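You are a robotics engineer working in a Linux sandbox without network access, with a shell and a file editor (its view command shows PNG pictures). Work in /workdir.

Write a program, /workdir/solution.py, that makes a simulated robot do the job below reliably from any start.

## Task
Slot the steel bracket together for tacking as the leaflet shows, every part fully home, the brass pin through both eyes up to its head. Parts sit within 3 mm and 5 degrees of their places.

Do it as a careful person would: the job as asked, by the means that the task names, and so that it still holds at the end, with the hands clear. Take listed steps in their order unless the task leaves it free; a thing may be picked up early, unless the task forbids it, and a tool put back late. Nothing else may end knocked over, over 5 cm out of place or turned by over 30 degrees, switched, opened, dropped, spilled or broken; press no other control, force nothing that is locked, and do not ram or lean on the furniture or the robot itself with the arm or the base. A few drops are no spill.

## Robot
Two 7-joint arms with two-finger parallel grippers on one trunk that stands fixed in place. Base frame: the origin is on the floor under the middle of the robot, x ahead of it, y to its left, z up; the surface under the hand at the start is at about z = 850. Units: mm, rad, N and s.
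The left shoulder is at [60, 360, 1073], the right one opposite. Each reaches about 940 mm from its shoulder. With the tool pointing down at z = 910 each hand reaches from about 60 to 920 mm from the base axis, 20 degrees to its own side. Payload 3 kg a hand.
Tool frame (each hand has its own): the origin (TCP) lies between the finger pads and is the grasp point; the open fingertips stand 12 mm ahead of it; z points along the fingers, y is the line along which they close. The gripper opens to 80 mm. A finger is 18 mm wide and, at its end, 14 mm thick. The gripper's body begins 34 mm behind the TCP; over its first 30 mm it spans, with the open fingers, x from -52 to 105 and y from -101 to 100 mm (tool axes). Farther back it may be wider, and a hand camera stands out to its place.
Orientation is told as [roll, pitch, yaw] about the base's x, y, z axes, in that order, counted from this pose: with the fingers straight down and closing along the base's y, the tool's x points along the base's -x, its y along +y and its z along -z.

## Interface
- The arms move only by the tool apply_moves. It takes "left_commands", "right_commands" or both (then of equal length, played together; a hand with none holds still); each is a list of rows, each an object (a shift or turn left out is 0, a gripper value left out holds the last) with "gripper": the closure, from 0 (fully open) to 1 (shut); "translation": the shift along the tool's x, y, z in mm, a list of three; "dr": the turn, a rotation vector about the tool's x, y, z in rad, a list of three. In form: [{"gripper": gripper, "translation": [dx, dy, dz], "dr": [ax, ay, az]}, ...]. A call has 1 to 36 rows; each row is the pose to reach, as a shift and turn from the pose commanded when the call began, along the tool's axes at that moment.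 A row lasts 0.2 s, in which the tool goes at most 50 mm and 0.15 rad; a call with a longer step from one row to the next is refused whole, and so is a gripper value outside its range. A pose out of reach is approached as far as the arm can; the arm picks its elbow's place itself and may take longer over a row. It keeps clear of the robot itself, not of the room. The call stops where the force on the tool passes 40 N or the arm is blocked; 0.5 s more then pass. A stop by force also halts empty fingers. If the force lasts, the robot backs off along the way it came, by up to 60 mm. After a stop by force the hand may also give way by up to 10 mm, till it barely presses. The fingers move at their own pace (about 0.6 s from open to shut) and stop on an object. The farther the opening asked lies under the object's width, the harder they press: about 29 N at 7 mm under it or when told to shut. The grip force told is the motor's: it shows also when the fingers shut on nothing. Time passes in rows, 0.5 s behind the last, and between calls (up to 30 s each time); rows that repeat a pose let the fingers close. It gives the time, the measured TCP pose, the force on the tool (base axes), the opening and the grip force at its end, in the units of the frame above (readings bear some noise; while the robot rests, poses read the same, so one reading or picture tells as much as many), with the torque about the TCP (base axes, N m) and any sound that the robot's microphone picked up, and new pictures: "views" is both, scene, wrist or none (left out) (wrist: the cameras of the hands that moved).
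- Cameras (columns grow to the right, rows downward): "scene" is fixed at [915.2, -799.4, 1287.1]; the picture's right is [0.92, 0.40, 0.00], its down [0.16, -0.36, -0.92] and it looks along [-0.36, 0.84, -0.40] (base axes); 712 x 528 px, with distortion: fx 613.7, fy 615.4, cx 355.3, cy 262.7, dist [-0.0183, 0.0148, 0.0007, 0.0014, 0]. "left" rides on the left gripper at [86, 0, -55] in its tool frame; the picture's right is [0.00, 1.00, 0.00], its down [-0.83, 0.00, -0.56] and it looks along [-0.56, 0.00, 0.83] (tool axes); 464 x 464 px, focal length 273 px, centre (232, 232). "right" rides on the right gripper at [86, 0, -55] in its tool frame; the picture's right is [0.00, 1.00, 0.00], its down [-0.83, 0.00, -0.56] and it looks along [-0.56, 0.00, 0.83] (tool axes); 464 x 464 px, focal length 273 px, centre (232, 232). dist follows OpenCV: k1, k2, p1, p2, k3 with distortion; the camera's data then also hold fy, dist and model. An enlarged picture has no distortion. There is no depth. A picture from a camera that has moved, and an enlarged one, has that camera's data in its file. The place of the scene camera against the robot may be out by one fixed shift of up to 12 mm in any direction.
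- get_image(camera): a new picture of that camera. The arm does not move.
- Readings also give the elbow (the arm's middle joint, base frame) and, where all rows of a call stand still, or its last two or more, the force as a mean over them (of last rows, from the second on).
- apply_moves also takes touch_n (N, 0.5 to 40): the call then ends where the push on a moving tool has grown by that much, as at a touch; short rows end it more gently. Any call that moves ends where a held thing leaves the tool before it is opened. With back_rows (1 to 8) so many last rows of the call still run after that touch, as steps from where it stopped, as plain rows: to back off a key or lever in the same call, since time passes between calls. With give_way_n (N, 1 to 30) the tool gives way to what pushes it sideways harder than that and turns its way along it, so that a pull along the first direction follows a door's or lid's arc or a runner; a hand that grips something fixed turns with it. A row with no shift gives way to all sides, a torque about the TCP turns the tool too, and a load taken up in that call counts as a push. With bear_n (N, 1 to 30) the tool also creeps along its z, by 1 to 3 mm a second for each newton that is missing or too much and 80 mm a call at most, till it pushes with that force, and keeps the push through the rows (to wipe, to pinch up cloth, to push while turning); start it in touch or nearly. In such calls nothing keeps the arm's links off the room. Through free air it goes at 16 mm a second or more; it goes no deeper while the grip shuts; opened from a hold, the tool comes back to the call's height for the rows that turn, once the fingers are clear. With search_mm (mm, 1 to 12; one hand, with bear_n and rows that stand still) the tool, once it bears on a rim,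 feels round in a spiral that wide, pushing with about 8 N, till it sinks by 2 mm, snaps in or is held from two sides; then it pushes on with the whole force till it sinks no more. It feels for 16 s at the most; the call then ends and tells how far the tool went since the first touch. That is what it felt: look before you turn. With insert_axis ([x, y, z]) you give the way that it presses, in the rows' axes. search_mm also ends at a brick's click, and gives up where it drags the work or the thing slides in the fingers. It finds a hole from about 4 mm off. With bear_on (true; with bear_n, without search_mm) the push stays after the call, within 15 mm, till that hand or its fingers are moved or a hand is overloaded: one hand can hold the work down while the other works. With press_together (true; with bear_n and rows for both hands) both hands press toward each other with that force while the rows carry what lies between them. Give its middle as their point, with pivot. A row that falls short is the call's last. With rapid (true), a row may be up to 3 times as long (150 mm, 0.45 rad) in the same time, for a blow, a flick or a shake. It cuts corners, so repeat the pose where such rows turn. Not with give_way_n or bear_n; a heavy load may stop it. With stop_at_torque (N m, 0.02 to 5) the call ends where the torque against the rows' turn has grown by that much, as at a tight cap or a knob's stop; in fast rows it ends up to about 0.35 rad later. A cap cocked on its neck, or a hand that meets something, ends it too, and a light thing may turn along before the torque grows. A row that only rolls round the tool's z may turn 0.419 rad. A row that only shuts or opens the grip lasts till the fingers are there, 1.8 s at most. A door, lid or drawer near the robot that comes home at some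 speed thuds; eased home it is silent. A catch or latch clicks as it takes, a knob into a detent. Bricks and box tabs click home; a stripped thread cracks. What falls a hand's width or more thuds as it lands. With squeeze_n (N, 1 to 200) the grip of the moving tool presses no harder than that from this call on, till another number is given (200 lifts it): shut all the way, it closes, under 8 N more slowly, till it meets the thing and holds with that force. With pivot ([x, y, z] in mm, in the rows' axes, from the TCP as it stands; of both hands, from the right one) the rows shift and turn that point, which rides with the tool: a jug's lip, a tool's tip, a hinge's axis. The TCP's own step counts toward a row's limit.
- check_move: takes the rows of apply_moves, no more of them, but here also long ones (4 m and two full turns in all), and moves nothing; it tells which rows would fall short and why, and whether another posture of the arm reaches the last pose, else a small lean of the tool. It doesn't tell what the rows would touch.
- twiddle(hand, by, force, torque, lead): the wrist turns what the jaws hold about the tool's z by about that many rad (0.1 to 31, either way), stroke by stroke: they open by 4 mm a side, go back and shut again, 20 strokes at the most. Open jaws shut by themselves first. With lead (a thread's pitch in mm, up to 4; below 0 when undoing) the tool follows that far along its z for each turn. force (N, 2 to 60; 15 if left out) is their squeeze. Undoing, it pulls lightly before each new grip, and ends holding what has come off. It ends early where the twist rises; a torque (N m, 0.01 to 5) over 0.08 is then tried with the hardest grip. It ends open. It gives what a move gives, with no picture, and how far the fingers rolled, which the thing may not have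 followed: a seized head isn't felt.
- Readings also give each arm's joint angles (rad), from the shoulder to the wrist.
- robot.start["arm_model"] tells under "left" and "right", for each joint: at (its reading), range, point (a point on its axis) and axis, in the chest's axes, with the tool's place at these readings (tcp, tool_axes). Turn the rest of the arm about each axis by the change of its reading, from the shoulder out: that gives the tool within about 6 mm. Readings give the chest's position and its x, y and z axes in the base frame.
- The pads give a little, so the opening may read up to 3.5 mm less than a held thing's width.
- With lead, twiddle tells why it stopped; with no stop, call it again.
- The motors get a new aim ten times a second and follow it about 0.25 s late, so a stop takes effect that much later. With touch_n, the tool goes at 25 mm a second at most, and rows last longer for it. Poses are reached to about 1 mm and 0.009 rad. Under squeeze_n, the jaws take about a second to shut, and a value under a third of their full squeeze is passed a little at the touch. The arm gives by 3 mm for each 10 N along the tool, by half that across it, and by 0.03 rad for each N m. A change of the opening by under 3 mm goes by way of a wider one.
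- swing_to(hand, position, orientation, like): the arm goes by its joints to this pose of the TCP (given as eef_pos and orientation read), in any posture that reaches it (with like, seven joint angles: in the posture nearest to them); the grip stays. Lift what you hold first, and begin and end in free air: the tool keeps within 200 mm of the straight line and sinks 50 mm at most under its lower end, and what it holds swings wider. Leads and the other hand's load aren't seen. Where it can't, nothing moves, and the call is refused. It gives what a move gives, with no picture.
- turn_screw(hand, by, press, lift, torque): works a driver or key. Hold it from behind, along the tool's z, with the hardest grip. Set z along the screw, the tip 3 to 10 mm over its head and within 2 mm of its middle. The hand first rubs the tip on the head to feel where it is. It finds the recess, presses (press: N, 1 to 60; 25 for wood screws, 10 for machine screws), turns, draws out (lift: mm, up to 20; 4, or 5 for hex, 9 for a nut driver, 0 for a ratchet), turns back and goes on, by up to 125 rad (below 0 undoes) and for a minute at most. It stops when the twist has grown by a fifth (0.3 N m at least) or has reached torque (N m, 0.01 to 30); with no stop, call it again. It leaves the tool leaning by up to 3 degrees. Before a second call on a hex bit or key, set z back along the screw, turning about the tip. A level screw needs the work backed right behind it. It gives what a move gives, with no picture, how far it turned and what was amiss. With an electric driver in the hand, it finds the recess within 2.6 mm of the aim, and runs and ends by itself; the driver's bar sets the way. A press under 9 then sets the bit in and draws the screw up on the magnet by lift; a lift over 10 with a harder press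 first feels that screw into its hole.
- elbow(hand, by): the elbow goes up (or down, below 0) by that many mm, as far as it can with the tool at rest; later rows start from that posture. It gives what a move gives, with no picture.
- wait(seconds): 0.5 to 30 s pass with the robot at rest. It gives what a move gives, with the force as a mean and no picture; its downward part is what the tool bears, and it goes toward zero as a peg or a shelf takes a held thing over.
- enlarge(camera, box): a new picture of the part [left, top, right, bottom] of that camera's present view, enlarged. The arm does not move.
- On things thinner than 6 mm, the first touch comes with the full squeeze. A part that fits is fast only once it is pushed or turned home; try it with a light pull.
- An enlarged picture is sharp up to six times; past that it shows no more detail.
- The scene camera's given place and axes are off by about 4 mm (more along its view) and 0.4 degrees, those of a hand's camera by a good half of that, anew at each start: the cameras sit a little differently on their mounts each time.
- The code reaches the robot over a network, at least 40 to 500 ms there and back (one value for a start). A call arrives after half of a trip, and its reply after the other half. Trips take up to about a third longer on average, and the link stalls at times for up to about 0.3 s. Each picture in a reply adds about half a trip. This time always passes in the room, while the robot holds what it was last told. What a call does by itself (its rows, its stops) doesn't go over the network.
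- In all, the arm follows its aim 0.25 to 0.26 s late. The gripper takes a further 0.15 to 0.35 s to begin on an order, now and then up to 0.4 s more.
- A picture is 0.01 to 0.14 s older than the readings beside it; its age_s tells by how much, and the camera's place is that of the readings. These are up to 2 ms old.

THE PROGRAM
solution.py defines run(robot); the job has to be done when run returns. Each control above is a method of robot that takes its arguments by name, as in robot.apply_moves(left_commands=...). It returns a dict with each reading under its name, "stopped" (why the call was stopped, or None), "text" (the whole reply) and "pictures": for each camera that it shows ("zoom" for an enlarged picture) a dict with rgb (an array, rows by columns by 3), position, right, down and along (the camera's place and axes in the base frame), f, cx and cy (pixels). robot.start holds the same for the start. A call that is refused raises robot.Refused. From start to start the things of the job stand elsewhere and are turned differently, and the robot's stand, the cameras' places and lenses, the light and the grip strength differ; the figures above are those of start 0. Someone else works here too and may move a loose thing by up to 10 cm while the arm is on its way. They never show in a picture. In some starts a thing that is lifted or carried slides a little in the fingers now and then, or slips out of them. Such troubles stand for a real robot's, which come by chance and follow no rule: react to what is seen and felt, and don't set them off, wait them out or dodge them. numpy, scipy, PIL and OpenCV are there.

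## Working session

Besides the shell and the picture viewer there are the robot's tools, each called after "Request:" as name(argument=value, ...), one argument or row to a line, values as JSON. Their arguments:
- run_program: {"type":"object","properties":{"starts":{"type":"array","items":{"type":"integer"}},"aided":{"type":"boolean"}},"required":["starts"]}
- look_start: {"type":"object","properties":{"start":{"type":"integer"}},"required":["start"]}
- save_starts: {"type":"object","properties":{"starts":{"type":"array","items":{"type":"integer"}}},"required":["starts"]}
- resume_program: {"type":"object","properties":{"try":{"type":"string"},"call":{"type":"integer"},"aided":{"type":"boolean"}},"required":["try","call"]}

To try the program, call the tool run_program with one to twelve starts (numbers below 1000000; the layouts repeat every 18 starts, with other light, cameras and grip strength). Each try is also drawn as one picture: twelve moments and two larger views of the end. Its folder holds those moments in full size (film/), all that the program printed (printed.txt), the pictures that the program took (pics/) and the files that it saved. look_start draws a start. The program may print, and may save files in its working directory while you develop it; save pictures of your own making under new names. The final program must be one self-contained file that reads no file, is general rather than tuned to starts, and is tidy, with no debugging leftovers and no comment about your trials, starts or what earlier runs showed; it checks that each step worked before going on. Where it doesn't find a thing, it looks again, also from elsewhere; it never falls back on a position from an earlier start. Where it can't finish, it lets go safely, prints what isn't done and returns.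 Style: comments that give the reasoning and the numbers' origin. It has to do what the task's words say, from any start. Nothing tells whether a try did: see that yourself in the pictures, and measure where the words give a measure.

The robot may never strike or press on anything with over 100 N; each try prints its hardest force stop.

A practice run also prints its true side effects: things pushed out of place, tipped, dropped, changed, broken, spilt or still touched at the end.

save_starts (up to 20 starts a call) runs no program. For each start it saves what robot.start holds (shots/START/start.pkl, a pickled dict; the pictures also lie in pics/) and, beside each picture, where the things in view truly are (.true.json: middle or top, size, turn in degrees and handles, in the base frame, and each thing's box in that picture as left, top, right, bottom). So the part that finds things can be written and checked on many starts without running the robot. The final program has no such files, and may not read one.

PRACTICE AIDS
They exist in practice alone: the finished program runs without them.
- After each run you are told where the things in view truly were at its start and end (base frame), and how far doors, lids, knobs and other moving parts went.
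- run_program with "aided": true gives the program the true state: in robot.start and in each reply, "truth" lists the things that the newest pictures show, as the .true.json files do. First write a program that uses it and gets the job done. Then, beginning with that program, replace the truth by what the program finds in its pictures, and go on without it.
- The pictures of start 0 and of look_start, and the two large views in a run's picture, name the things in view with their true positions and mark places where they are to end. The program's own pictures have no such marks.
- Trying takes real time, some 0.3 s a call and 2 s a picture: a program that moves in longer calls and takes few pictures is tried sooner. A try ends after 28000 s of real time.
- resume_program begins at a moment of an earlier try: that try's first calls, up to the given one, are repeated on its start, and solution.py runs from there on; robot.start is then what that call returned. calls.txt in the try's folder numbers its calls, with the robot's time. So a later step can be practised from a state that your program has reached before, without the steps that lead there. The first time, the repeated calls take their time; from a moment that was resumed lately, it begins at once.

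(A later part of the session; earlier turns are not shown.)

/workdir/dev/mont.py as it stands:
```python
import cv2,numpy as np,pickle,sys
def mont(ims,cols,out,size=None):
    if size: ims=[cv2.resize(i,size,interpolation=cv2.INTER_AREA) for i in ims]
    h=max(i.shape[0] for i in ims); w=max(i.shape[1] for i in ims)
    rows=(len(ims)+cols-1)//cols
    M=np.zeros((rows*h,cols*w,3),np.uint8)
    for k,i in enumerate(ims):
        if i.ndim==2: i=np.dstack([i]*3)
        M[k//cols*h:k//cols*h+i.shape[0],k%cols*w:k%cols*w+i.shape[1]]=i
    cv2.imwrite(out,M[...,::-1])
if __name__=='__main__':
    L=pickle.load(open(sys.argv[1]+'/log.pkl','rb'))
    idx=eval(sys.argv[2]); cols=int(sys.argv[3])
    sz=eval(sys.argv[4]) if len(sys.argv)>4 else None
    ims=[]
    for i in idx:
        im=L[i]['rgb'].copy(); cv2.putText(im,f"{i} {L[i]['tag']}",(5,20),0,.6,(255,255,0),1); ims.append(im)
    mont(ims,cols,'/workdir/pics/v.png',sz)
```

```bash
cd /workdir/dev; cat p3_vision.py p4_find.py
```

```text
# ---------------------------------------------------------------------------
# Vision: the edges of a solid are drawn into the pictures, and its pose is
# moved until they lie on the pictures' edges. A "body" is a shape and its pose.
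# ---------------------------------------------------------------------------
FOUND = 0.38    # support: a true pose has 0.5 to 0.9 of its edges confirmed, a false one under 0.3
FAINT = 0.27    # enough for the rack and the leaflet: they are large, and many of their edges are weak
SURE = 0.52     # more than the plate gets with only two of its sides in place


def edge_field(image):
    """Each pixel's edge as a vector at twice its angle (so that the sign of the
    contrast drops out), of length near 1 on the crest of any clear edge."""
    xx = yy = xy = 0
    # Steel against wood differs more in hue than in brightness.
    for channel in (image.mean(2), 1.5 * (image[..., 0] - image[..., 2])):
        gx, gy = (cv2.Sobel(channel, cv2.CV_32F, *d, scale=1 / 8) for d in ((1, 0), (0, 1)))
        xx, yy, xy = xx + gx * gx, yy + gy * gy, xy + gx * gy
    energy = xx + yy + 1e-6
    noise = max(0.35 ** 2, float(np.percentile(energy, 40)))
    crest = energy / cv2.dilate(energy, np.ones((3, 3), np.uint8))
    return np.dstack([xx - yy, 2 * xy]) * (crest / (energy + 25 * noise))[..., None]


def doubled(normals):
    return np.c_[normals[:, 0] ** 2 - normals[:, 1] ** 2, 2 * normals[:, 0] * normals[:, 1]]


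class View:
    """What a camera at this pose can show; blockers are the hand's own fingers."""

    def __init__(self, given, f, size, mount, blockers=()):
        self.given, self.mount = given, mount   # the pose as told, and its correction
        self.f, self.size, self.centre = f, np.array(size), np.array(size) / 2
        self.blockers = list(blockers)

    @property
    def pose(self):
        return self.given @ self.mount

    def project(self, points, pose=None):
        p = apply(inv(self.pose if pose is None else pose), points)
        return self.centre + self.f * p[..., :2] / np.maximum(p[..., 2:], 1.0)

    def shows(self, points, others=(), border=4):
        """Which points are inside the picture and not behind one of the other bodies."""
        uv, eye = self.project(points), self.pose[:3, 3]
        seen = ((uv > border) & (uv < self.size - border)).all(1)
        for shape, T in list(others) + self.blockers:
            for prism in shape:
                k = np.flatnonzero(seen)
                seen[k] = ~prism.hides(T, eye, points[k])
        return seen


class Picture(View):
    def __init__(self, data, mount):
        u, _, vt = np.linalg.svd(np.column_stack([data["right"], data["down"], data["along"]]))
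        given = shift(*data["position"])
        given[:3, :3] = u @ vt
        self.rgb = np.asarray(data["rgb"])
        super().__init__(given, float(data["f"]), self.rgb.shape[1::-1], mount)
        self.centre = np.array([data["cx"], data["cy"]], float)
        # The square root evens out the contrast of dark and light areas.
        self.image = cv2.GaussianBlur(16 * np.sqrt(self.rgb.astype(np.float32) + 4), (0, 0), 0.7)

    def field(self):
        return edge_field(self.image)

    def sample(self, uv, image=None):
        uv = uv.astype(np.float32) - 0.5     # pixel centres lie at half numbers
        return cv2.remap(self.image if image is None else image, uv[..., 0], uv[..., 1],
                         cv2.INTER_LINEAR, borderMode=cv2.BORDER_REPLICATE)


class Edges:
    """The edges of a shape that one picture should show, as points with normals."""

    def __init__(self, picture, shape, T, others):
        self.picture = picture
        rows = np.vstack([prism.edges for prism in shape])
        to_eye = apply(inv(T), picture.pose[:3, 3]) - rows[:, :3]
        front1 = (rows[:, 6:9] * to_eye).sum(1) > 0
        front2 = (rows[:, 9:12] * to_eye).sum(1) > 0
        keep = (front1 != front2) | (front1 & (rows[:, 12] > 0))
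        # An edge seen end on has no direction in the picture.
        keep &= np.abs((rows[:, 3:6] * to_eye).sum(1)) < 0.97 * norm(to_eye, axis=1)
        rows = rows[keep]
        lifted = apply(T, rows[:, :3] + 0.15 * (rows[:, 6:9] + rows[:, 9:12]))
        rows = rows[picture.shows(lifted, [(shape, T)] + list(others))]
        self.points = rows[:, :3]
        self.uv = picture.project(apply(T, self.points))
        along = picture.project(apply(T, self.points + 0.2 * rows[:, 3:6])) - self.uv
        length = norm(along, axis=1)[:, None] + 1e-9
        self.normal = along[:, ::-1] / length * [-1, 1]
        self.stride = along / length * np.clip(length * 2, 0.6, 3)
        self.scale = picture.f / apply(inv(picture.pose) @ T, self.points)[:, 2]    # px a mm

    def offsets(self, T, pose=None):
        """How far (px) the edges move along their normals if the shape is at T."""
        return ((self.picture.project(apply(T, self.points), pose) - self.uv) * self.normal).sum(1)

    def weights(self, T, spans):
        """How much each point tells of a shift along the axes that have a span, from 0 to 1."""
        return norm([self.offsets(T @ shift(*axis)) / self.scale
                     for axis, span in zip(np.eye(3), spans) if span], axis=0)

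    def match(self, spread):
        """The picture's edge within about `spread` mm of each point: its offset (px) and merit."""
        sigma = np.maximum(spread * self.scale, 1.2)[:, None]
        reach = int(np.clip(2.5 * np.median(sigma) + 3, 7, 60))
        steps = np.arange(-2 * reach - 1, 2 * reach + 2) / 2
        line = self.uv[:, None] + steps[:, None] * self.normal[:, None]
        colour = np.mean([self.picture.sample(line + k * self.stride[:, None])
                          for k in (-2, -1, 0, 1, 2)], 0)
        change, steps = colour[:, 2:] - colour[:, :-2], steps[1:-1]
        g = np.hypot(change.mean(2), 1.5 * (change[..., 0] - change[..., 2]))
        noise = max(0.35, float(np.percentile(g, 30)))
        peak = np.zeros(g.shape, bool)
        peak[:, 1:-1] = (g[:, 1:-1] >= g[:, :-2]) & (g[:, 1:-1] > g[:, 2:])
        merit = peak * g ** 2 / (g ** 2 + (5 * noise) ** 2) * np.exp(-0.5 * (steps / sigma) ** 2)
        # A ripple on the flank of a stronger edge does not count.
        merit *= (g / (cv2.dilate(g, np.ones((1, 7), np.uint8)) + 1e-6)) ** 2
        rows, k = np.arange(len(g)), np.clip(merit.argmax(1), 1, g.shape[1] - 2)
        before, at, after = g[rows, k - 1], g[rows, k], g[rows, k + 1]
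        fine = 0.25 * (before - after) / np.minimum(before - 2 * at + after, -1e-6)
        return steps[k] + np.clip(fine, -0.5, 0.5), merit[rows, k]


def edges_in(pictures, shape, T, others):
    found = [Edges(p, shape, T, others) for p in pictures]
    return [e for e in found if len(e.points) >= 4]


def search(pictures, shape, T, others, spans, step):
    """The best pose on a grid around T, and its mean edge score.

    spans: how far each of its six numbers may be out; step: the grid's width in mm.
    """
    radius = max(norm(prism.edges[:, :3], axis=1).max() for prism in shape)
    steps = [step] * 3 + [1.5 * step / radius] * 3
    axes = [np.arange(-round(s / d), round(s / d) + 1) * d for s, d in zip(spans, steps)]
    twists = np.stack(np.meshgrid(*axes), -1).reshape(-1, 6)
    poses = np.tile(np.eye(4), (len(twists), 1, 1))
    poses[:, :3, :3] = Rotation.from_rotvec(twists[:, 3:]).as_matrix()
    poses[:, :3, 3] = twists[:, :3]
    poses = T @ poses
    total, count = np.zeros(len(poses)), 1
    for e in edges_in(pictures, shape, T, others):
        picture, thin = e.picture, 1 + len(e.points) * len(poses) // 2_000_000
        sigma = max(0.7, 0.5 * step * np.median(e.scale))
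        field = cv2.GaussianBlur(picture.field, (0, 0), sigma) * np.hypot(1, 1.4 * sigma)
        seen = (inv(picture.pose) @ poses).astype(np.float32)
        p = e.points[::thin].astype(np.float32) @ seen[:, :3, :3].transpose(0, 2, 1) + seen[:, None, :3, 3]
        uv = picture.centre.astype(np.float32) + picture.f * p[..., :2] / np.maximum(p[..., 2:], 1)
        u, v = (np.clip(uv[..., k], 0, picture.size[k] - 1).astype(np.int32) for k in (0, 1))
        weights = e.weights(T, spans)
        total += thin * np.einsum("pnk,nk->p", field[v, u], (doubled(e.normal) * weights[:, None])[::thin])
        count += weights.sum()
    best = np.argmax(total - 1e-6 * norm(twists / steps, axis=1))
    return poses[best], total[best] / count


def refine(pictures, shape, T, others, freedom, spreads=(1.0, 0.5, 0.3, 0.2)):
    """Draws the pose T onto the edges. freedom: how far each of its six numbers may be out."""
    start, freedom = T, np.maximum(freedom, 1e-5)
    for spread in spreads:
        sets = edges_in(pictures, shape, T, others)
        if not sets:
            break
        target, merit = np.concatenate([e.match(spread) for e in sets], axis=1)
        sigma = np.concatenate([np.maximum(spread * e.scale, 1.0) for e in sets]) * 0.6
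        nudges = np.array([0.1, 0.1, 0.1, 0.002, 0.002, 0.002])
        J = np.column_stack([np.concatenate([e.offsets(T @ from_twist(d)) for e in sets])
                             for d in np.diag(nudges)]) / nudges
        so_far, step = to_twist(inv(start) @ T), np.zeros(6)
        for _ in range(6):
            weight = merit / sigma ** 2 / (1 + ((target - J @ step) / sigma) ** 2) ** 2
            step = np.linalg.solve(J.T @ (J * weight[:, None]) + np.diag(freedom ** -2.0),
                                   J.T @ (weight * target) - so_far / freedom ** 2)
        T = T @ from_twist(step)
    return T


def support(pictures, shape, T, others, spans=(1, 1, 1)):
    """The share of the shape's edges in view that the pictures confirm."""
    confirmed, expected = 0, 10     # a handful of chance edges is no find
    for e in edges_in(pictures, shape, T, others):
        weights = e.weights(T, spans)
        confirmed, expected = confirmed + e.match(0.3)[1] @ weights, expected + weights.sum()
    return confirmed / expected


def exposure(views, shape, T, others):
    """The share of the shape's edge points that the views should show, about 0.4 at best; 600 count as all."""
    return sum(len(e.points) for e in edges_in(views, shape, T, others)) / min(600, sum(len(p.edges) for p in shape))


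def fit(pictures, shape, T, others, spans, slack=(0.3, 0.3, 0.3, 0.001, 0.001, 0.001)):
    """The pose within the spans of T that suits the pictures best, and its support."""
    spans = np.array(spans, float)
    step = max(0.8, spans[:3].max() / 8)
    T = search(pictures, shape, T, others, spans, step)[0]
    if step > 1.3:
        T = search(pictures, shape, T, others, spans / 4, step / 2)[0]
    T = refine(pictures, shape, T, others, np.maximum(spans / 2, slack))
    return T, support(pictures, shape, T, others)


def settle(pictures, shape, T, others):
    """The pose near T, free in all its six numbers, that suits the pictures best, and its support."""
    T = refine(pictures, shape, T, others, (4, 4, 4, 0.15, 0.15, 0.15), (2.5, 1.5, 1.0, 0.5, 0.3, 0.2))
    return T, support(pictures, shape, T, others)


def in_plane(T, normal, slide, spin):
    """Spans for a body at T that can slide and spin in the plane with this normal."""
    along = np.abs(normal @ T[:3, :3])
    along = along == along.max()
    return np.r_[~along * slide, along * spin]


def solve_mount(pictures, T, others):
    """The camera's true seat on the hand, from pictures of the plate (near T) from all sides."""
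    shape, found = SHAPES["plate"], []
    for picture in pictures:
        own, quality = fit([picture], shape, T, others, (13, 13, 10, 0, 0, 0.03), (5, 5, 5, 0.02, 0.02, 0.02))
        note("  own", to_twist(inv(T) @ own), quality)
        if quality > SURE:
            edges = Edges(picture, shape, own, others)
            found.append((edges, *edges.match(0.2)))
    if len(found) < 2:
        return None
    # Unknowns: the plate's x, y and yaw, and the mount, which the task puts at 2 to 3 mm
    # and a quarter of a degree out.
    expected = np.array([20, 20, 0.1, 2, 2, 2, 0.004, 0.004, 0.004])

    def plate(v):
        return T @ flat(v[0], v[1], 0, v[2])

    def residuals(v):
        return np.concatenate([v / expected] + [
            (e.offsets(plate(v), e.picture.given @ from_twist(v[3:])) - at) * np.sqrt(merit)
            for e, at, merit in found])
    v = least_squares(residuals, np.zeros(9), loss="soft_l1", f_scale=0.4, x_scale=expected).x
    return from_twist(v[3:]), plate(v)


# ---------------------------------------------------------------------------
# Finding things anywhere on the table. The pictures are laid on a level chart,
# where what lies at the chart's height agrees between them and the lamps'
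# reflections do not.
# ---------------------------------------------------------------------------
CELL = 2.0
CHART = np.stack(np.meshgrid(np.arange(200, 1100, CELL), np.arange(-620, 440, CELL)), -1)


def chart_points(z, thin=1):
    grid = CHART[::thin, ::thin]
    return np.dstack([grid, np.full(grid.shape[:2], z)])


def coverage(picture, z, others=()):
    """1 for the chart's cells that the picture shows, else 0."""
    points = chart_points(z, 2)
    seen = picture.shows(points.reshape(-1, 3), others).reshape(points.shape[:2]).astype(np.float32)
    return cv2.resize(cv2.erode(seen, np.ones((3, 3))), CHART.shape[1::-1], interpolation=cv2.INTER_NEAREST)


def peaks(score, apart, count):
    """The chart's best cells, at least this many mm apart."""
    score = score.copy()
    for _ in range(count):
        cell = np.unravel_index(score.argmax(), score.shape)
        if score[cell] <= 0:
            return
        yield cell
        score[norm(CHART - CHART[cell], axis=2) < apart] = 0


def likeness(pictures, prism, z, yaws=(0,)):
    """Charts, one for each yaw, of how well the prism's upper face, level at z, suits the pictures."""
    field, views = 0, 0.5
    for picture in pictures:
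        seen = coverage(picture, z)
        field = field + edge_field(picture.sample(picture.project(chart_points(z)))) * seen[..., None]
        views = views + seen
    field = cv2.GaussianBlur(field / views[..., None], (0, 0), 1.3)
    outline, scores = prism.edges[prism.edges[:, 8] > 0.5], []
    radius = int(norm(outline[:, :2], axis=1).max() / CELL) + 2
    for yaw in yaws:
        u, v = np.round(apply(turn(z=yaw), outline[:, :3])[:, :2] / CELL).astype(int).T + radius
        template = np.zeros((2 * radius + 1, 2 * radius + 1, 2), np.float32)
        np.add.at(template, (v, u), doubled(apply(turn(z=yaw), outline[:, 9:12])) / len(outline))
        scores.append(sum(cv2.filter2D(field[..., k], -1, template[..., k]) for k in (0, 1)))
    return np.array(scores)


def scan(pictures, prism, z, count):
    """Likely poses of a prism, alike after half a turn, whose upper face is level at z."""
    # From one yaw to the next, the outline moves by 3 cells at most.
    yaws = np.linspace(0, PI, int(norm(prism.half[:2]) / CELL), endpoint=False)
    scores = likeness(pictures, prism, z, yaws)
    return [flat(*CHART[cell], z, yaws[scores[:, cell[0], cell[1]].argmax()]) for cell in peaks(scores.max(0), 20, count)]


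def best_fit(pictures, shape, guesses, others, spans):
    """The best of the guesses and its support, each fitted in the picture that shows most of it.

    One picture at a time, because a camera that is not yet calibrated puts them a few mm apart.
    """
    best = (None, 0.0)
    for T in guesses:
        sets = edges_in(pictures, shape, T, others)
        if sets:
            picture = max(sets, key=lambda e: np.minimum(e.scale, 1).sum()).picture
            T, quality = fit([picture], shape, T, others, spans)
            # A guess that is mostly hidden is easily confirmed by the edges of what hides it.
            best = max(best, (T, quality * min(1, 5 * exposure([picture], shape, T, others))), key=lambda f: f[1])
    return best


def unexplained(picture, known):
    """The picture's edge field without the edges of the known bodies."""
    field = picture.field.copy()
    for k, (shape, T) in enumerate(known):
        for e in edges_in([picture], shape, T, known[:k] + known[k + 1:]):
            half = e.normal[:, ::-1] * [1, -1] * 2.5 * e.scale[:, None]
            cv2.polylines(field, np.stack([e.uv - half, e.uv + half], 1).astype(np.int32), False, (0, 0),
                          max(3, round(1.5 * np.median(e.scale))))
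    return field


def knots(pictures, known, z):
    """Charts, at height z, of knots of edges that no known body explains, and of the brightness."""
    logs, views = 0, 1e-12
    for picture in pictures:
        # Reflections are blurred, so they hold little fine detail.
        grey = picture.image.mean(2)
        detail = cv2.GaussianBlur(np.abs(grey - cv2.GaussianBlur(grey, (0, 0), 1.2)), (0, 0), 1.0)
        field = unexplained(picture, known) * (detail / (detail + 3))[..., None]
        layers = picture.sample(picture.project(chart_points(z)), np.dstack([field, norm(field, axis=2), grey]))
        layers = cv2.GaussianBlur(layers, (0, 0), 8 / CELL)
        # Edges that all run one way cancel here.
        knot = np.maximum(layers[..., 2] - norm(layers[..., :2], axis=2), 0)
        # The mean is a geometric one, so that the pictures have to agree. Far ones count for less.
        weight = coverage(picture, z, known) / ((chart_points(z) - picture.pose[:3, 3]) ** 2).sum(2)
        logs, views = logs + weight * np.log([knot + 0.005, layers[..., 3] / 255]), views + weight
    return np.exp(logs / views) * (views > 1e-9)


def relief(bodies, corner, size):
    """The height of the table and of the bodies on it, in cells of 1 mm from the corner on."""
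    heights = np.full((size, size), TABLE_Z, np.float32)
    solids = [apply(T, prism.edges[:, :3]) for shape, T in bodies for prism in shape]
    for points in sorted(solids, key=lambda points: points[:, 2].max()):
        hull = cv2.convexHull(np.round(points[:, :2] - corner).astype(np.int32))
        cv2.fillConvexPoly(heights, hull, points[:, 2].max())
    return heights


# How a flat part can come to rest: its slope, and in how many turns about its own normal that is tried.
SLOPES = ((0, 1), (0.2, 8), (0.42, 8), (0.7, 4), (1.0, 4), (1.3, 4), (PI / 2, 16))


def landings(pictures, kind, spot, square, others, span=40, step=4.0):
    """Poses of a flat part within the span of the spot, the likeliest first.

    It is let down in every attitude on to what is there, and the outline of the face toward
    each camera is held against the picture. The yaws begin at `square`, that of the rails.
    """
    prism = SHAPES[kind][0]
    rows = prism.moved(inv(prism.frame)).edges
    rows = rows[rows[:, 8] > 0.5]
    rows = rows[::1 + len(rows) // 70]
    outline, tangents = (rows[:, :3] - prism.middle) * [1, 1, 0], rows[:, 3:6]
    grid = spot[:2] + np.mgrid[-span:span + 1:step, -span:span + 1:step].reshape(2, -1).T
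    corner = spot[:2] - span - 80
    heights = relief(others, corner, 2 * (span + 80))
    views = []
    for picture in pictures:
        sigma = 0.5 * step * picture.f / norm(picture.pose[:3, 3] - spot)
        field = cv2.GaussianBlur(0.3 * picture.field + 0.7 * unexplained(picture, others), (0, 0), sigma)
        views.append((picture, inv(picture.pose), field * sigma))
    found = []
    faces = [turn(), turn(y=PI)] if kind == "gusset" else [turn()]
    attitudes = [turn(x=slope) @ turn(z=2 * PI * k / count) @ face
                 for slope, count in SLOPES for k in range(count) for face in faces]
    yaws = square + np.linspace(0, 2 * PI, 4 * round(norm(prism.half) / step), endpoint=False)
    for attitude, yaw in itertools.product(attitudes, yaws):
        R = turn(z=yaw) @ attitude
        points, thickness = apply(R, outline), R[:3, 2] * prism.half[2]
        u, v = ((grid[:, k, None] - corner[k] + points[:, k] + 0.5).astype(np.int32) for k in (0, 1))
        middles = np.c_[grid, (heights[v, u] - points[:, 2]).max(1) + abs(thickness[2])]
        score = 0
        for picture, back, field in views:
            face = points + thickness * np.sign(thickness @ (picture.pose[:3, 3] - spot))
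            along = picture.project(spot + face + apply(R, tangents)) - picture.project(spot + face)
            normals = doubled(along[:, ::-1] * [-1, 1]) / (norm(along, axis=1)[:, None] + 1e-9)
            x, y, z = (apply(back, middles).T[:, :, None] + (back[:3, :3] @ face.T)[:, None]).astype(np.float32)
            seen = cv2.remap(field, x / z * picture.f + np.float32(picture.centre[0]),
                             y / z * picture.f + np.float32(picture.centre[1]), cv2.INTER_NEAREST)
            score = score + seen.reshape(len(grid), -1) @ normals.ravel().astype(np.float32) / np.median(norm(along, axis=1))
        best = score.argmax()
        found.append((score[best], shift(*middles[best]) @ R @ shift(*-prism.middle) @ inv(prism.frame)))
    return [T for _, T in sorted(found, key=lambda f: -f[0])]


def resting_poses(kind):
    """The ways that a boss or the pin can lie on the plane z = 0 with its middle over the origin,
    each with the span of yaw that it stands for."""
    yaws = [turn(z=k * PI / 8) for k in range(16)]
    if kind == "pin":   # on the rim of its head and the end of its shank
        return [(yaw @ shift(-13.5, 0, 10) @ turn(y=0.097), PI / 16) for yaw in yaws]
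    return [(shift(z=TAB), 0), (shift(z=13.5) @ turn(x=PI), 0)] + [
        (yaw @ shift(z=12) @ turn(y=PI / 2) @ shift(z=-3), 0) for yaw in yaws]


def recognise(pictures, kind, spot, square, others):
    """The resting pose of such a part near the spot that suits the pictures best, and its support."""
    shape = SHAPES[kind]
    if kind not in ("boss", "pin"):
        guesses = []
        for T in landings(pictures, kind, spot, square, others):
            if all(norm(to_twist(inv(guess) @ T) * [1, 1, 1, 30, 30, 30]) > 7 for guess in guesses):
                guesses.append(T)
            if len(guesses) == 30:
                break
        return max((settle(pictures, shape, T, others) for T in guesses), key=lambda f: f[1])
    span, found = (11 if kind == "boss" else 22), []
    floors = np.unique(relief(others, spot[:2] - 12, 24).round())
    for floor, (pose, spin) in itertools.product(floors[:4], resting_poses(kind)):
        T = shift(*spot[:2], floor) @ pose
        found.append(search(pictures, shape, T, others, in_plane(T, UP, span, spin), span / 8))
    found.sort(key=lambda f: -f[1])
    # It may rest a little aslant, on the edge of something.
    return max((fit(pictures, shape, T, others, (2, 2, 2, 0, 0, 0), (1, 1, 1, 0.08, 0.08, 0.08)) for T, _ in found[:4]),
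               key=lambda f: f[1])
```

```bash
cd /workdir/runs; ls -d 022*; for s in 64 80; do echo == $s; grep -E "INJECT|DROPPED|examined|fallen|TRUTH|STAND UP|DRAG|dragged|held out|handed|SETBACK|stray|survey:|set down|touched|FAILED" 022_start$s/notes.txt | cut -c1-170 | head -60; done
```

```text
022_start57
022_start62
022_start63
022_start64
022_start66
022_start70
022_start75
022_start80
== 64
[10] stray [656.0 174.0] 2 boss [657.7 174.3 857.9] [-0.013 -0.009 1.0] 0.68
[12] stray [774.0 -38.0] 2 boss [774.8 -36.1 865.2] [0.014 -0.038 1.0] 0.57
[14] set down boss [0.2 0.8 0.2 0.003 -0.004 0.001]
[18] INJECT web carry 0.68
[18] DROPPED web [615.1 -172.0 994.1] None
[18] SETBACK the web is not where it was
[25] examined web 3 [609.7 -166.9 864.8] [-0.036 0.034 1.0] 0.64
[25]   or fallen [609.7 -166.9 864.8] [-0.036 0.034 1.0] 0.64
[25]    TRUTH True err [0.8 -1.1 -0.3] h40 t3 mine t3
[40] INJECT rib rack -4.2
[40] DROPPED rib [517.0 20.4 974.7] None
[40] SETBACK the rib is not where it was
[47] examined rib 3 [512.0 14.6 870.0] [0.025 0.016 1.0] 0.35
[47]   or fallen [517.4 20.9 877.8] [-0.6 -0.7 0.3] 0.53
[47]    TRUTH True err [0.6 -0.6 2.3] h34 t69 mine t70
[54] DRAG rib right 0.28 [30.6 33.0 0.000]
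[54] dragged [25.4 27.3 -15.8] [-1.1 0.2 0.3]
[57] examined rib 3 [549.9 56.5 871.9] [-0.7 -0.7 0.1] 0.26
[57]   or fallen [516.8 19.5 875.6] [-0.6 -0.7 0.3] 0.71
[57]    TRUTH True err [-0.099 -1.6 0.3] h34 t69 mine t70
[57] DRAG rib right 0.28 [30.6 33.0 0.000]
[57] dragged [30.1 33.3 -29.1] [-2.1 -1.6 7.9]
[60] examined rib 3 [547.4 43.2 872.3] [-0.7 -0.7 -0.076] 0.30
[60]   or fallen [517.0 19.5 875.8] [-0.6 -0.7 0.3] 0.73
[60]    TRUTH True err [0.056 -0.7 0.4] h34 t69 mine t70
[60] DRAG rib right 0.28 [30.6 33.0 0.000]
[60] dragged [30.7 33.3 -29.6] [-1.1 -0.8 3.9]
[63] examined rib 3 [549.2 41.2 872.3] [-0.7 -0.7 0.005] 0.28
[63]   or fallen [517.1 19.5 875.5] [-0.6 -0.7 0.4] 0.72
[63]    TRUTH True err [0.2 -0.6 0.3] h34 t69 mine t69
[63] DRAG rib right 0.28 [30.6 33.0 0.000]
[63] dragged [30.2 33.1 -29.0] [-3.5 -1.7 9.4]
[66] examined rib 3 [549.0 41.3 871.9] [-0.7 -0.7 0.003] 0.29
[66]   or fallen [517.0 19.3 875.4] [-0.6 -0.7 0.4] 0.73
[66]    TRUTH True err [0.090 -0.9 0.2] h34 t69 mine t69
[66] DRAG rib right 0.28 [30.6 33.0 0.000]
[66] dragged [30.3 33.3 -29.4] [-1.7 -0.8 5.2]
[69] examined rib 3 [547.9 42.3 871.9] [-0.7 -0.7 0.003] 0.28
[69]   or fallen [517.2 19.1 875.5] [-0.6 -0.7 0.4] 0.73
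[69]    TRUTH True err [0.2 -1.0 0.3] h34 t69 mine t69
[69] DRAG rib right 0.28 [30.6 33.0 0.000]
[69] dragged [30.8 32.7 -28.8] [-3.6 -2.2 10.3]
[72] examined rib 3 [547.8 42.9 871.8] [-0.7 -0.7 -0.084] 0.34
[72]   or fallen [517.5 19.0 875.3] [-0.6 -0.7 0.4] 0.72
[72]    TRUTH True err [0.6 -1.1 0.1] h34 t69 mine t69
[72] DRAG rib right 0.28 [30.6 33.0 0.000]
[72] dragged [30.0 33.6 -29.3] [-2.1 -0.8 5.7]
[75] examined rib 3 [549.2 41.3 872.1] [-0.7 -0.7 -0.005] 0.29
[75]   or fallen [517.5 19.0 875.5] [-0.6 -0.7 0.4] 0.73
[75]    TRUTH True err [-0.5 -1.1 0.3] h34 t69 mine t69
[75] DRAG rib right 0.28 [30.6 33.0 0.000]
[75] dragged [30.2 32.8 -29.0] [-3.1 -1.1 8.8]
[78] examined rib 3 [549.2 41.3 871.8] [-0.7 -0.7 -0.004] 0.28
[78]   or fallen [517.4 19.0 875.4] [-0.6 -0.7 0.4] 0.73
[78]    TRUTH True err [-0.5 -1.1 0.3] h34 t69 mine t69
[78] DRAG rib right 0.28 [30.6 33.0 0.000]
[78] dragged [31.1 32.9 -29.3] [-2.9 -1.1 8.8]
[81] examined rib 3 [549.1 41.2 872.2] [-0.7 -0.7 -0.000] 0.26
[81]   or fallen [517.6 18.9 875.5] [-0.6 -0.7 0.4] 0.72
[81]    TRUTH True err [-0.3 -1.3 0.3] h34 t69 mine t69
== 80
[10] stray [678.0 -132.0] 2 boss [679.7 -133.1 857.8] [-0.011 -0.006 1.0] 0.74
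[12] stray [586.0 -254.0] 2 boss [586.6 -254.1 866.0] [-0.005 0.004 1.0] 0.59
[14] set down boss [0.7 0.016 0.6 -0.002 -0.001 0.002]
[16] INJECT web rack -3.1
[16] DROPPED web [400.8 -107.6 992.9] None
[16] SETBACK the web is not where it was
[23] examined web 3 [406.5 -115.0 870.1] [-0.011 -0.068 1.0] 0.21
[23]   or fallen [387.7 -122.7 867.0] [-0.7 -0.7 -0.2] 0.76
[23]    TRUTH True err [-0.6 -0.7 0.1] h11 t105 mine t104
[30] DRAG web left 1.04 [-31.8 -31.8 0.000]
[30] dragged [-23.8 -23.5 -8.9] [-1.0 -0.1 0.6]
[32] examined web 2 [363.9 -145.0 851.2] [-0.7 -0.7 -0.057] 0.21
[32]   or fallen [372.9 -138.1 853.6] [-0.7 -0.7 0.004] 0.69
[32]    TRUTH True err [-0.9 0.3 0.7] h3 t90 mine t90
[32] DRAG web left 0.37 [-8.5 -8.5 0.000]
[32] dragged [-5.3 -5.2 0.1] [1.8 11.4 12.2]
[35] examined web 3 [372.1 -138.8 855.0] [-0.7 -0.7 0.045] 0.44
[35]   or fallen [373.5 -138.3 853.3] [-0.7 -0.7 0.005] 0.71
[35]    TRUTH True err [-0.2 0.071 0.4] h3 t90 mine t90
[35] DRAG web left 0.44 [-8.5 -8.5 0.000]
[35] dragged [-4.1 -4.7 0.000] [-0.3 1.1 1.0]
[38] examined web 3 [373.4 -138.3 853.5] [-0.7 -0.7 -0.001] 0.69
[38]    TRUTH True err [-0.3 0.056 0.5] h3 t90 mine t90
[38] DRAG web left 0.42 [-8.5 -8.5 0.000]
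[38] dragged [-6.1 -5.8 0.1] [3.0 9.9 11.2]
[41] examined web 3 [373.5 -138.3 853.5] [-0.7 -0.7 0.003] 0.69
[41]    TRUTH True err [-0.2 0.098 0.5] h3 t90 mine t90
[41] DRAG web left 0.41 [-8.5 -8.5 0.000]
[41] dragged [-0.5 -0.9 0.000] [0.000 1.0 1.1]
[44] examined web 3 [373.3 -138.4 853.6] [-0.7 -0.7 -0.006] 0.69
[44]    TRUTH True err [-0.4 0.013 0.5] h3 t90 mine t90
[44] DRAG web left 0.42 [-8.5 -8.5 0.000]
[44] dragged [-6.2 -5.9 -0.2] [3.4 8.5 11.9]
[47] examined web 3 [373.1 -138.2 853.6] [-0.7 -0.7 0.002] 0.69
[47]    TRUTH True err [-0.6 0.1 0.6] h3 t90 mine t90
[47] DRAG web left 0.38 [-8.5 -8.5 0.000]
[47] dragged [-6.7 -6.9 0.100] [3.9 10.0 13.8]
[50] examined web 3 [373.4 -138.1 853.3] [-0.7 -0.7 0.002] 0.70
[50]    TRUTH True err [-1.3 -0.8 0.4] h3 t90 mine t90
[50] DRAG web left 0.46 [-8.5 -8.5 0.000]
[50] dragged [-5.6 -5.4 0.1] [2.5 11.2 12.8]
[53] examined web 3 [373.5 -138.4 853.4] [-0.7 -0.7 0.000] 0.69
[53]    TRUTH True err [-0.3 -0.007 0.4] h3 t90 mine t90
[53] DRAG web left 0.44 [-8.5 -8.5 0.000]
[53] dragged [-2.4 -1.9 0.000] [-0.5 0.7 1.0]
[56] examined web 3 [373.4 -138.4 853.9] [-0.7 -0.7 -0.011] 0.68
[56]    TRUTH True err [-0.3 -0.011 0.6] h3 t90 mine t91
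[56] DRAG web left 0.39 [-8.5 -8.5 0.000]
[56] dragged [-2.6 -4.5 -0.2] [0.4 1.5 1.4]
[59] examined web 3 [373.2 -138.3 853.3] [-0.7 -0.7 0.001] 0.69
[59]    TRUTH True err [-0.5 0.084 0.3] h3 t90 mine t90
[59] DRAG web left 0.46 [-8.5 -8.5 0.000]
[59] dragged [-7.1 -7.4 0.1] [0.4 7.0 11.8]
[62] examined web 3 [373.4 -138.2 853.6] [-0.7 -0.7 0.001] 0.69
[62]    TRUTH True err [-0.3 0.2 0.6] h3 t90 mine t90
[62] DRAG web left 0.39 [-8.5 -8.5 0.000]
[62] dragged [-4.4 -4.8 0.100] [0.3 0.6 0.8]
[65] examined web 3 [373.5 -138.3 853.6] [-0.7 -0.7 0.003] 0.70
[65]    TRUTH True err [-0.2 -0.9 0.6] h3 t90 mine t90
[65] DRAG web left 0.38 [-8.5 -8.5 0.000]
```

```bash
cd /workdir/runs; for s in 80; do echo == $s; grep -E "INJECT|DROPPED|STAND UP|held out|handed|SETBACK|stray|survey:|set down|touched|FAILED|PLAN" 022_start$s/notes.txt | cut -c1-150 | uniq -f1 -c | head -40; done;  for s in 57 62 66 75 70; do echo == $s; grep -E "INJECT|DROPPED|STAND UP|DRAG|dragged|TRUTH|held out|handed|SETBACK|survey:|touched|FAILED" 022_start$s/notes.txt | cut -c1-130 | uniq -f1 -c | head -44; done
```

```text
== 80
      1 [10] stray [678.0 -132.0] 2 boss [679.7 -133.1 857.8] [-0.011 -0.006 1.0] 0.74
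      1 [12] stray [586.0 -254.0] 2 boss [586.6 -254.1 866.0] [-0.005 0.004 1.0] 0.59
      1 [14] set down boss [0.7 0.016 0.6 -0.002 -0.001 0.002]
      1 [15] PLAN web right 0.71 0.00
      1 [16] INJECT web rack -3.1
      1 [16] DROPPED web [400.8 -107.6 992.9] None
      1 [16] SETBACK the web is not where it was
      1 [23] PLAN web right 0.70 0.00
      1 [106] STAND UP web [('left', 14, 50), ('right', 8, 6.0)]
      1 [114] held out [0.3 -0.3 -0.2 0.010 -0.000 0.003] 0.78
      1 [114] handed over 6.20 [0.000 0.3 -0.2]
      1 [115] set down web [-0.7 -0.100 -0.2 0.003 0.003 -0.000]
      1 [116] PLAN web right 1.24 0.00
      1 [123] PLAN rib right 0.39 0.00
      1 [124] INJECT rib rack 3.8
      1 [124] DROPPED rib [465.4 -43.9 975.1] None
      1 [124] SETBACK the rib is not where it was
      1 [133] stray [680.0 -134.0] 2 boss [679.7 -133.3 857.6] [-0.007 -0.008 1.0] 0.73
      1 [135] stray [500.0 -280.0] 2 boss [500.1 -279.5 858.0] [-0.003 0.017 1.0] 0.64
      1 [135] STAND UP rib [('right', 13, 50), ('left', 11, 6.0)]
      1 [136] SETBACK the rib is not where it was
      1 [143] STAND UP rib [('right', 13, 50), ('left', 11, 6.0)]
      1 [146] held out [-1.1 1.0 1.0 0.014 -0.002 0.003] 0.78
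      1 [146] handed over 5.90 [-0.040 0.3 0.2]
      1 [147] set down rib [1.0 -0.022 0.4 -0.001 -0.005 -0.001]
      2 [148] SETBACK no hand can bring a rib to its seat
      1 [158] stray [500.0 -280.0] 2 boss [499.9 -279.6 858.0] [-0.001 0.013 1.0] 0.70
      1 [160] stray [680.0 -134.0] 2 boss [679.5 -133.3 858.0] [-0.009 -0.004 1.0] 0.72
      2 [160] PLAN rib right 0.39 0.00
      1 [168] INJECT rib rack 5.4
      1 [168] DROPPED rib [530.4 20.9 974.9] None
      1 [168] SETBACK the rib is not where it was
      1 [177] stray [680.0 -134.0] 2 boss [679.5 -133.3 858.0] [-0.009 -0.004 1.0] 0.73
      1 [179] stray [500.0 -280.0] 2 boss [499.8 -279.8 857.6] [0.006 0.020 1.0] 0.68
      9 [179] SETBACK no hand can bring a rib to its seat
      1 [211] FAILED Traceback (most recent call last):
== 57
      1 [37] INJECT rib rack 3.3
      1 [37] DROPPED rib [456.3 -51.3 973.4] None
      1 [37] SETBACK the rib is not where it was
      1 [44]    TRUTH True err [-0.2 -1.2 -0.3] h28 t90 mine t90
      1 [51] STAND UP rib [('left', 13, 50), ('right', 11, 6.0)]
      1 [57] SETBACK the rib is not where it was
      1 [64]    TRUTH True err [0.6 -1.5 -0.4] h28 t90 mine t90
      1 [64] STAND UP rib [('left', 13, 50), ('right', 11, 6.0)]
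      1 [65] SETBACK the rib is not where it was
      1 [72]    TRUTH True err [0.4 -1.5 -0.6] h28 t90 mine t90
      1 [72] STAND UP rib [('left', 13, 50), ('right', 11, 6.0)]
      1 [73] SETBACK the rib is not where it was
      1 [80]    TRUTH True err [0.3 -0.9 -0.4] h28 t90 mine t90
      1 [80] STAND UP rib [('left', 12, 50), ('right', 11, 6.0)]
      1 [81] SETBACK the rib is not where it was
      1 [88]    TRUTH True err [0.1 -1.2 -0.4] h28 t90 mine t90
      1 [88] STAND UP rib [('left', 14, 50), ('right', 11, 6.0)]
      1 [91] held out [-0.080 0.2 0.3 0.000 -0.005 0.002] 0.74
      1 [91] handed over 5.90 [0.070 0.2 0.030]
      1 [101] INJECT gusset rack 3.1
      1 [101] DROPPED gusset [484.3 -214.4 965.8] None
      1 [101] SETBACK the gusset is not where it was
      1 [108]    TRUTH True err [0.7 -1.2 -0.9] h36 t66 mine t67
      1 [108] STAND UP gusset [('left', 10, 40), ('right', 14, 6.0)]
      1 [111] held out [-0.4 0.2 -0.2 0.014 0.002 -0.001] 0.79
      1 [111] handed over 5.70 [-0.010 -0.1 0.2]
      1 [127] FAILED Traceback (most recent call last):
== 62
      1 [23] INJECT web rack 4.8
      1 [23] DROPPED web [397.2 -113.1 981.6] None
      1 [23] SETBACK the web is not where it was
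      1 [30]    TRUTH True err [0.053 -1.4 -0.2] h28 t90 mine t90
      1 [30] DRAG web right 0.18 [-12.0 -0.019 0.000]
      1 [30] dragged [-7.0 0.5 0.100] [9.9 0.010 12.0]
      1 [33]    TRUTH True err [0.5 -1.6 0.016] h28 t90 mine t90
      1 [33] DRAG web right 0.25 [-12.0 -0.019 0.000]
      1 [33] dragged [-6.6 1.1 0.3] [9.3 0.6 12.0]
      1 [36]    TRUTH True err [0.2 -1.0 -0.014] h28 t90 mine t90
      1 [36] DRAG web right 0.25 [-12.0 -0.019 0.000]
      1 [36] dragged [-8.2 0.6 0.000] [5.6 -1.6 12.3]
      1 [39]    TRUTH True err [0.049 -1.1 0.096] h28 t90 mine t90
      1 [39] DRAG web right 0.24 [-12.0 -0.019 0.000]
      1 [39] dragged [-7.2 0.8 -0.100] [10.3 0.4 11.5]
      1 [42]    TRUTH True err [-0.5 -1.7 -0.011] h28 t90 mine t90
      1 [42] DRAG web right 0.25 [-12.0 -0.019 0.000]
      1 [42] dragged [-7.1 0.8 0.1] [6.4 -1.0 12.2]
      1 [45]    TRUTH True err [-0.2 -1.8 -0.048] h28 t90 mine t90
      1 [45] DRAG web right 0.27 [-8.5 8.5 0.000]
      1 [45] dragged [-6.7 6.7 -0.2] [0.9 -6.4 11.5]
      1 [48]    TRUTH True err [0.1 -1.0 -0.043] h28 t90 mine t90
      1 [48] DRAG web right 0.27 [-8.5 8.5 0.000]
      1 [48] dragged [-5.5 5.9 -0.1] [-0.1 -1.3 0.6]
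      1 [51]    TRUTH True err [0.3 -1.3 0.080] h28 t90 mine t90
      1 [51] STAND UP web [('left', 16, 65), ('right', 3, 6.0)]
      1 [59] held out [0.9 -1.0 0.4 -0.002 0.002 0.007] 0.67
      1 [59] handed over 6.00 [0.5 0.6 0.5]
      1 [76] INJECT rib rack -2.5
      1 [76] DROPPED rib [494.2 -18.0 972.9] None
      1 [76] SETBACK the rib is not where it was
      1 [83]    TRUTH True err [-0.6 -1.0 0.014] h28 t90 mine t90
      1 [90] STAND UP rib [('right', 9, 50), ('left', 11, 6.0)]
      1 [91] SETBACK the rib is not where it was
      1 [98]    TRUTH True err [0.6 -1.5 -0.1] h28 t90 mine t90
      1 [98] STAND UP rib [('right', 10, 50), ('left', 11, 6.0)]
      1 [99] SETBACK the rib is not where it was
      1 [106]    TRUTH True err [0.5 -1.5 -0.094] h28 t90 mine t90
      1 [106] STAND UP rib [('right', 9, 50), ('left', 11, 6.0)]
      1 [107] SETBACK the rib is not where it was
      1 [114]    TRUTH True err [0.6 -1.5 -0.031] h28 t90 mine t90
      1 [114] STAND UP rib [('right', 10, 50), ('left', 11, 6.0)]
      1 [115] SETBACK the rib is not where it was
      1 [122]    TRUTH True err [0.5 -1.5 -0.086] h28 t90 mine t90
== 66
      1 [18] INJECT web rack 4.2
      1 [18] DROPPED web [440.9 -123.5 991.6] None
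      1 [18] SETBACK the web is not where it was
      1 [25]    TRUTH True err [-0.6 1.0 -0.5] h11 t104 mine t104
      1 [32] DRAG web left 0.71 [-45.0 0.7 0.000]
      1 [32] dragged [-38.3 0.4 -9.7] [11.7 -1.2 12.4]
      1 [35]    TRUTH True err [-0.1 0.7 0.2] h3 t90 mine t90
      1 [35] DRAG web left 0.49 [-12.0 0.2 0.000]
      1 [35] dragged [-6.2 0.2 0.3] [10.0 -1.3 12.2]
      1 [38]    TRUTH True err [-0.7 1.0 0.3] h3 t90 mine t90
      1 [38] DRAG web left 0.47 [-12.0 0.2 0.000]
      1 [38] dragged [-5.7 0.5 0.2] [11.7 0.9 13.1]
      1 [41]    TRUTH True err [-0.4 0.7 0.2] h3 t90 mine t90
      1 [41] DRAG web left 0.51 [-12.0 0.2 0.000]
      1 [41] dragged [-7.3 0.7 0.000] [11.1 0.9 11.6]
      1 [44]    TRUTH True err [-0.6 1.0 0.2] h3 t90 mine t90
      1 [44] DRAG web left 0.50 [-12.0 0.2 0.000]
      1 [44] dragged [-7.2 -0.2 0.100] [10.2 1.0 12.3]
      1 [47]    TRUTH True err [-0.7 0.5 0.2] h3 t90 mine t90
      1 [47] DRAG web left 0.51 [-12.0 0.2 0.000]
      1 [47] dragged [-8.6 0.3 -0.4] [8.0 1.2 12.1]
      1 [50]    TRUTH True err [-0.9 0.7 -0.064] h3 t90 mine t90
      1 [50] DRAG web left 0.59 [-12.0 0.2 0.000]
      1 [50] dragged [-6.2 -0.7 0.4] [10.4 -1.1 11.4]
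      1 [53]    TRUTH True err [-0.3 1.1 0.029] h3 t90 mine t90
      1 [53] DRAG web left 0.56 [-12.0 0.2 0.000]
      1 [53] dragged [-6.6 -1.0 0.1] [10.8 0.4 12.5]
      1 [56]    TRUTH True err [-0.3 0.8 -0.002] h3 t90 mine t90
      1 [56] STAND UP web [('left', 19, 50), ('right', 8, 6.0)]
      1 [64] held out [-0.6 -0.5 0.7 -0.008 0.006 0.001] 0.70
      1 [64] handed over 5.80 [0.1 0.2 0.060]
      1 [81] DROPPED rib [535.0 -34.0 974.5] stopped in row 6 (right hand): the held thing left the tool; the commanded pose is now the me
      1 [81] SETBACK the rib is not where it was
      1 [88]    TRUTH True err [-0.3 1.0 0.4] h37 t0 mine t0
      1 [89] INJECT rib rack -2.6
      1 [89] DROPPED rib [565.7 -3.6 973.9] None
      1 [89] SETBACK the rib is not where it was
      1 [96]    TRUTH True err [-0.9 1.1 0.8] h30 t83 mine t82
      1 [103] DRAG rib right 0.28 [-45.0 0.8 0.000]
      1 [103] dragged [-42.0 0.5 -4.0] [8.9 -0.3 12.0]
      1 [106]    TRUTH True err [-0.7 1.1 0.9] h30 t83 mine t82
      1 [106] DRAG rib right 0.20 [-32.4 -31.3 0.000]
      1 [106] dragged [-31.9 -31.6 -22.4] [-0.6 -0.080 1.7]
      1 [109]    TRUTH True err [-0.7 1.0 0.4] h30 t83 mine t82
== 75
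      1 [16] INJECT web rack -2.5
      1 [16] DROPPED web [392.5 -114.5 992.3] None
      1 [16] SETBACK the web is not where it was
      1 [23]    TRUTH True err [-0.2 0.4 0.3] h15 t114 mine t114
      1 [30] DRAG web left 0.45 [31.3 32.3 0.000]
      1 [30] dragged [22.6 23.8 -0.4] [-18.8 -15.0 11.8]
      1 [33]    TRUTH False err [19.1 17.7 17.0] h10 t103 mine t91
      1 [43] DRAG web left 0.52 [-21.4 -21.0 0.000]
      1 [43] dragged [-18.9 -19.9 -9.5] [4.0 3.0 12.1]
      1 [46]    TRUTH True err [-0.6 0.2 -0.003] h3 t90 mine t90
      1 [46] DRAG web left 0.57 [-12.0 0.1 0.000]
      1 [46] dragged [-8.7 -1.0 0.000] [6.5 0.7 12.7]
      1 [49]    TRUTH True err [-0.2 0.4 0.001] h3 t90 mine t90
      1 [49] STAND UP web [('left', 15, 50), ('right', 8, 6.0)]
      1 [57] held out [-0.055 -0.2 0.069 -0.002 0.002 -0.001] 0.69
      1 [57] handed over 5.90 [0.2 0.9 0.5]
      1 [60] INJECT web rack -5.0
      1 [60] DROPPED web [411.3 -93.2 983.1] None
      1 [60] SETBACK the web is not where it was
      1 [67]    TRUTH True err [0.030 0.5 0.5] h57 t0 mine t0
      1 [89] INJECT rib rack 3.9
      1 [89] DROPPED rib [538.5 31.3 973.9] None
      1 [89] SETBACK the rib is not where it was
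      1 [96]    TRUTH True err [-0.7 0.5 0.026] h28 t90 mine t90
      1 [96] STAND UP rib [('left', 13, 50), ('right', 11, 6.0)]
      1 [99] held out [0.6 -0.4 0.2 -0.001 -0.004 0.006] 0.79
      1 [99] handed over 5.60 [-0.3 0.5 0.4]
      1 [109] INJECT gusset rack 6.0
      1 [109] DROPPED gusset [493.2 -194.7 966.1] None
      1 [109] SETBACK the gusset is not where it was
      1 [116]    TRUTH True err [0.7 1.0 0.2] h10 t107 mine t107
      1 [120] STAND UP gusset [('left', 20, 40), ('right', 2, 6.0)]
      1 [123] held out [-0.1 0.061 0.6 0.008 -0.001 -0.004] 0.78
      1 [123] handed over 5.40 [0.070 0.3 -0.080]
      2 [125] SETBACK no hand can bring a gusset to its seat
      1 [151] FAILED Traceback (most recent call last):
== 70
      1 [18] INJECT web rack -3.5
      1 [18] DROPPED web [433.8 -73.2 992.7] None
      1 [18] SETBACK the web is not where it was
      1 [25]    TRUTH True err [1.1 -0.6 0.8] h44 t0 mine t0
      1 [26] DROPPED web [665.2 -232.4 994.0] stopped in row 16 (right hand): the held thing left the tool; the commanded pose is now the 
      1 [26] SETBACK the web is not where it was
      1 [33]    TRUTH True err [0.7 -0.4 0.031] h11 t90 mine t89
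      7 [40] SETBACK the web does not go home
      1 [127] SETBACK the right arm did not get there (stopped in row 12 (right hand): the force on the tool changed by as much as was ask
      4 [140] SETBACK the web does not go home
      1 [192] DRAG web right 1.01 [-0.062 30.0 0.000]
      1 [192] dragged [0.000 25.5 -0.100] [0.4 -7.0 11.2]
      1 [195]    TRUTH True err [1.1 -0.9 -0.3] h11 t90 mine t89
      1 [195] DRAG web right 1.14 [-0.062 30.0 0.000]
      1 [195] dragged [1.1 24.0 0.2] [-0.5 -10.0 11.4]
      1 [198]    TRUTH True err [0.8 -0.2 -0.3] h11 t90 mine t89
      1 [198] DRAG web right 1.51 [14.1 14.2 0.000]
      1 [198] dragged [6.8 5.6 0.100] [0.4 -1.0 1.0]
      1 [201]    TRUTH True err [0.9 -0.7 -0.3] h11 t90 mine t90
      1 [201] DRAG web right 1.51 [14.1 14.2 0.000]
      1 [201] dragged [13.6 11.8 0.000] [-7.3 -4.7 12.5]
      1 [204]    TRUTH True err [1.4 -1.0 -0.3] h11 t90 mine t90
      1 [204] DRAG web right 1.14 [-0.042 20.0 0.000]
      1 [204] dragged [0.7 16.6 0.1] [-1.1 -7.6 11.8]
      1 [207]    TRUTH True err [1.4 -0.4 -0.5] h11 t90 mine t89
      1 [207] DRAG web right 1.21 [-0.042 20.0 0.000]
      1 [207] dragged [0.8 4.7 0.3] [0.000 1.4 1.2]
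      1 [210]    TRUTH True err [0.8 -0.4 -1.2] h11 t90 mine t86
      1 [210] SETBACK no hand gets at a fallen web
      1 [210] FAILED Traceback (most recent call last):
```

```bash
cd /workdir/dev; cat dbg.py g3.py
```

```text
import pickle,sys,glob
import numpy as np
np.set_printoptions(precision=3,suppress=True,linewidth=170)
for f in sorted(glob.glob('/workdir/dev/p[0-9]_*.py')): exec(compile(open(f).read(),f,'exec'))
from mont import mont
def overlay(p,bodies,others=(),k=1,dots=True):
    im=cv2.resize(p.rgb,None,fx=k,fy=k,interpolation=cv2.INTER_CUBIC) if k!=1 else p.rgb.copy()
    for i,(sh,T) in enumerate(bodies):
        e=Edges(p,sh,T,list(others)+[b for j,b in enumerate(bodies) if j!=i])
        if len(e.points)<1: continue
        d,m=e.match(.25)
        for uv,mm in zip(e.uv,m):
            cv2.circle(im,tuple(int(v) for v in np.round((uv*k-.5)*16)),14,(0,255,0) if mm>.4 else (255,0,0),-1,cv2.LINE_AA,4)
    return im
def rectified(p,T,xr,yr,s,gridstep=10):
    xs=np.arange(xr[0],xr[1],1/s); ys=np.arange(yr[1],yr[0],-1/s)
    X,Y=np.meshgrid(xs,ys); uv=p.project(apply(T,np.stack([X,Y,0*X],-1)))
    im=p.sample(uv,p.rgb).copy(); g=im.copy()
    for x in np.arange(np.ceil(xr[0]/gridstep)*gridstep,xr[1],gridstep):
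        u=int(round((x-xr[0])*s)); cv2.line(g,(u,0),(u,9999),(0,255,255)); cv2.putText(im,'%d'%x,(u+1,10),0,.33,(255,255,0))
    for y in np.arange(np.ceil(yr[0]/gridstep)*gridstep,yr[1],gridstep):
        v=int(round((yr[1]-y)*s)); cv2.line(g,(0,v),(9999,v),(0,255,255)); cv2.putText(im,'%d'%y,(1,v-1),0,.33,(255,255,0))
    return (im*.8+g*.2).astype(np.uint8)
def load(run):
    import glob
    d=glob.glob('/workdir/runs/%03d_*'%run)[0]
    return pickle.load(open(d+'/log.pkl','rb'))
def pic(L,i,mount=None):
    d=L[i]; p=Picture(d,d['mount'] if mount is None else mount); p.tool=d['T']; p.blockers=[(fingers(round(d['gap']))+HAND[:1],d['T'])]
    return p
def note(*a): print(*a)
def L_(run,n): return pickle.load(open(f'/workdir/runs/{run:03d}_start{n}/log.pkl','rb'))
def show(ims,cols,size=(420,420)): mont(ims,cols,'/workdir/pics/v.png',size)
def bodies_of(L,i,*but): return [(SHAPES[k],t) for k,t,_ in L[i]['things'] if k not in but+('fixtures',)]
def truth(L,i,name): return [t for t in L[i]['truth'] or [] if name in t['name']]
from mock import *
job=setup(4); JOB[:]=[job]; job.parts=job.parts[3:]; job.plate.T=flat(560,-330,858,.7); R=job.rack.T; job.examine=lambda p:None
for a in job.arms: a.calibrated=True
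Job.hand_over=lambda s,a,b:None; Job.pick=lambda *a:None; Job.set_down=lambda *a:None; job.want=1
def lying(kind,x,y,h,tilt,side=1): 
    t=Thing(kind,R@shift(x,y,h-12)@turn(x=side*np.radians(tilt))@shift(z=-25 if kind in('web','rib') else -18)); return t
for name,t in [('web edge',lying('web',-45,-186,11,104)),('rib trough',lying('rib',-45,-72,26,63)),('rib rails',lying('rib',-45,-78,27,90)),('rib lean',lying('rib',-45,-36,34,69,-1)),('gus edge',lying('gusset',80,-184,10,108)),('web by board',lying('web',-45,-205,3,90))]:
    job.parts.append(t); NOTES.clear(); t0=time.time()
    try: job.stand_up(t)
    except Trouble as e: print(e)
    print(name,[n for n in NOTES if n[:4] in('STAN','DRAG')],apply(inv(R),t.middle).round(),'%.1fs'%(time.time()-t0)); job.parts.remove(t)
```

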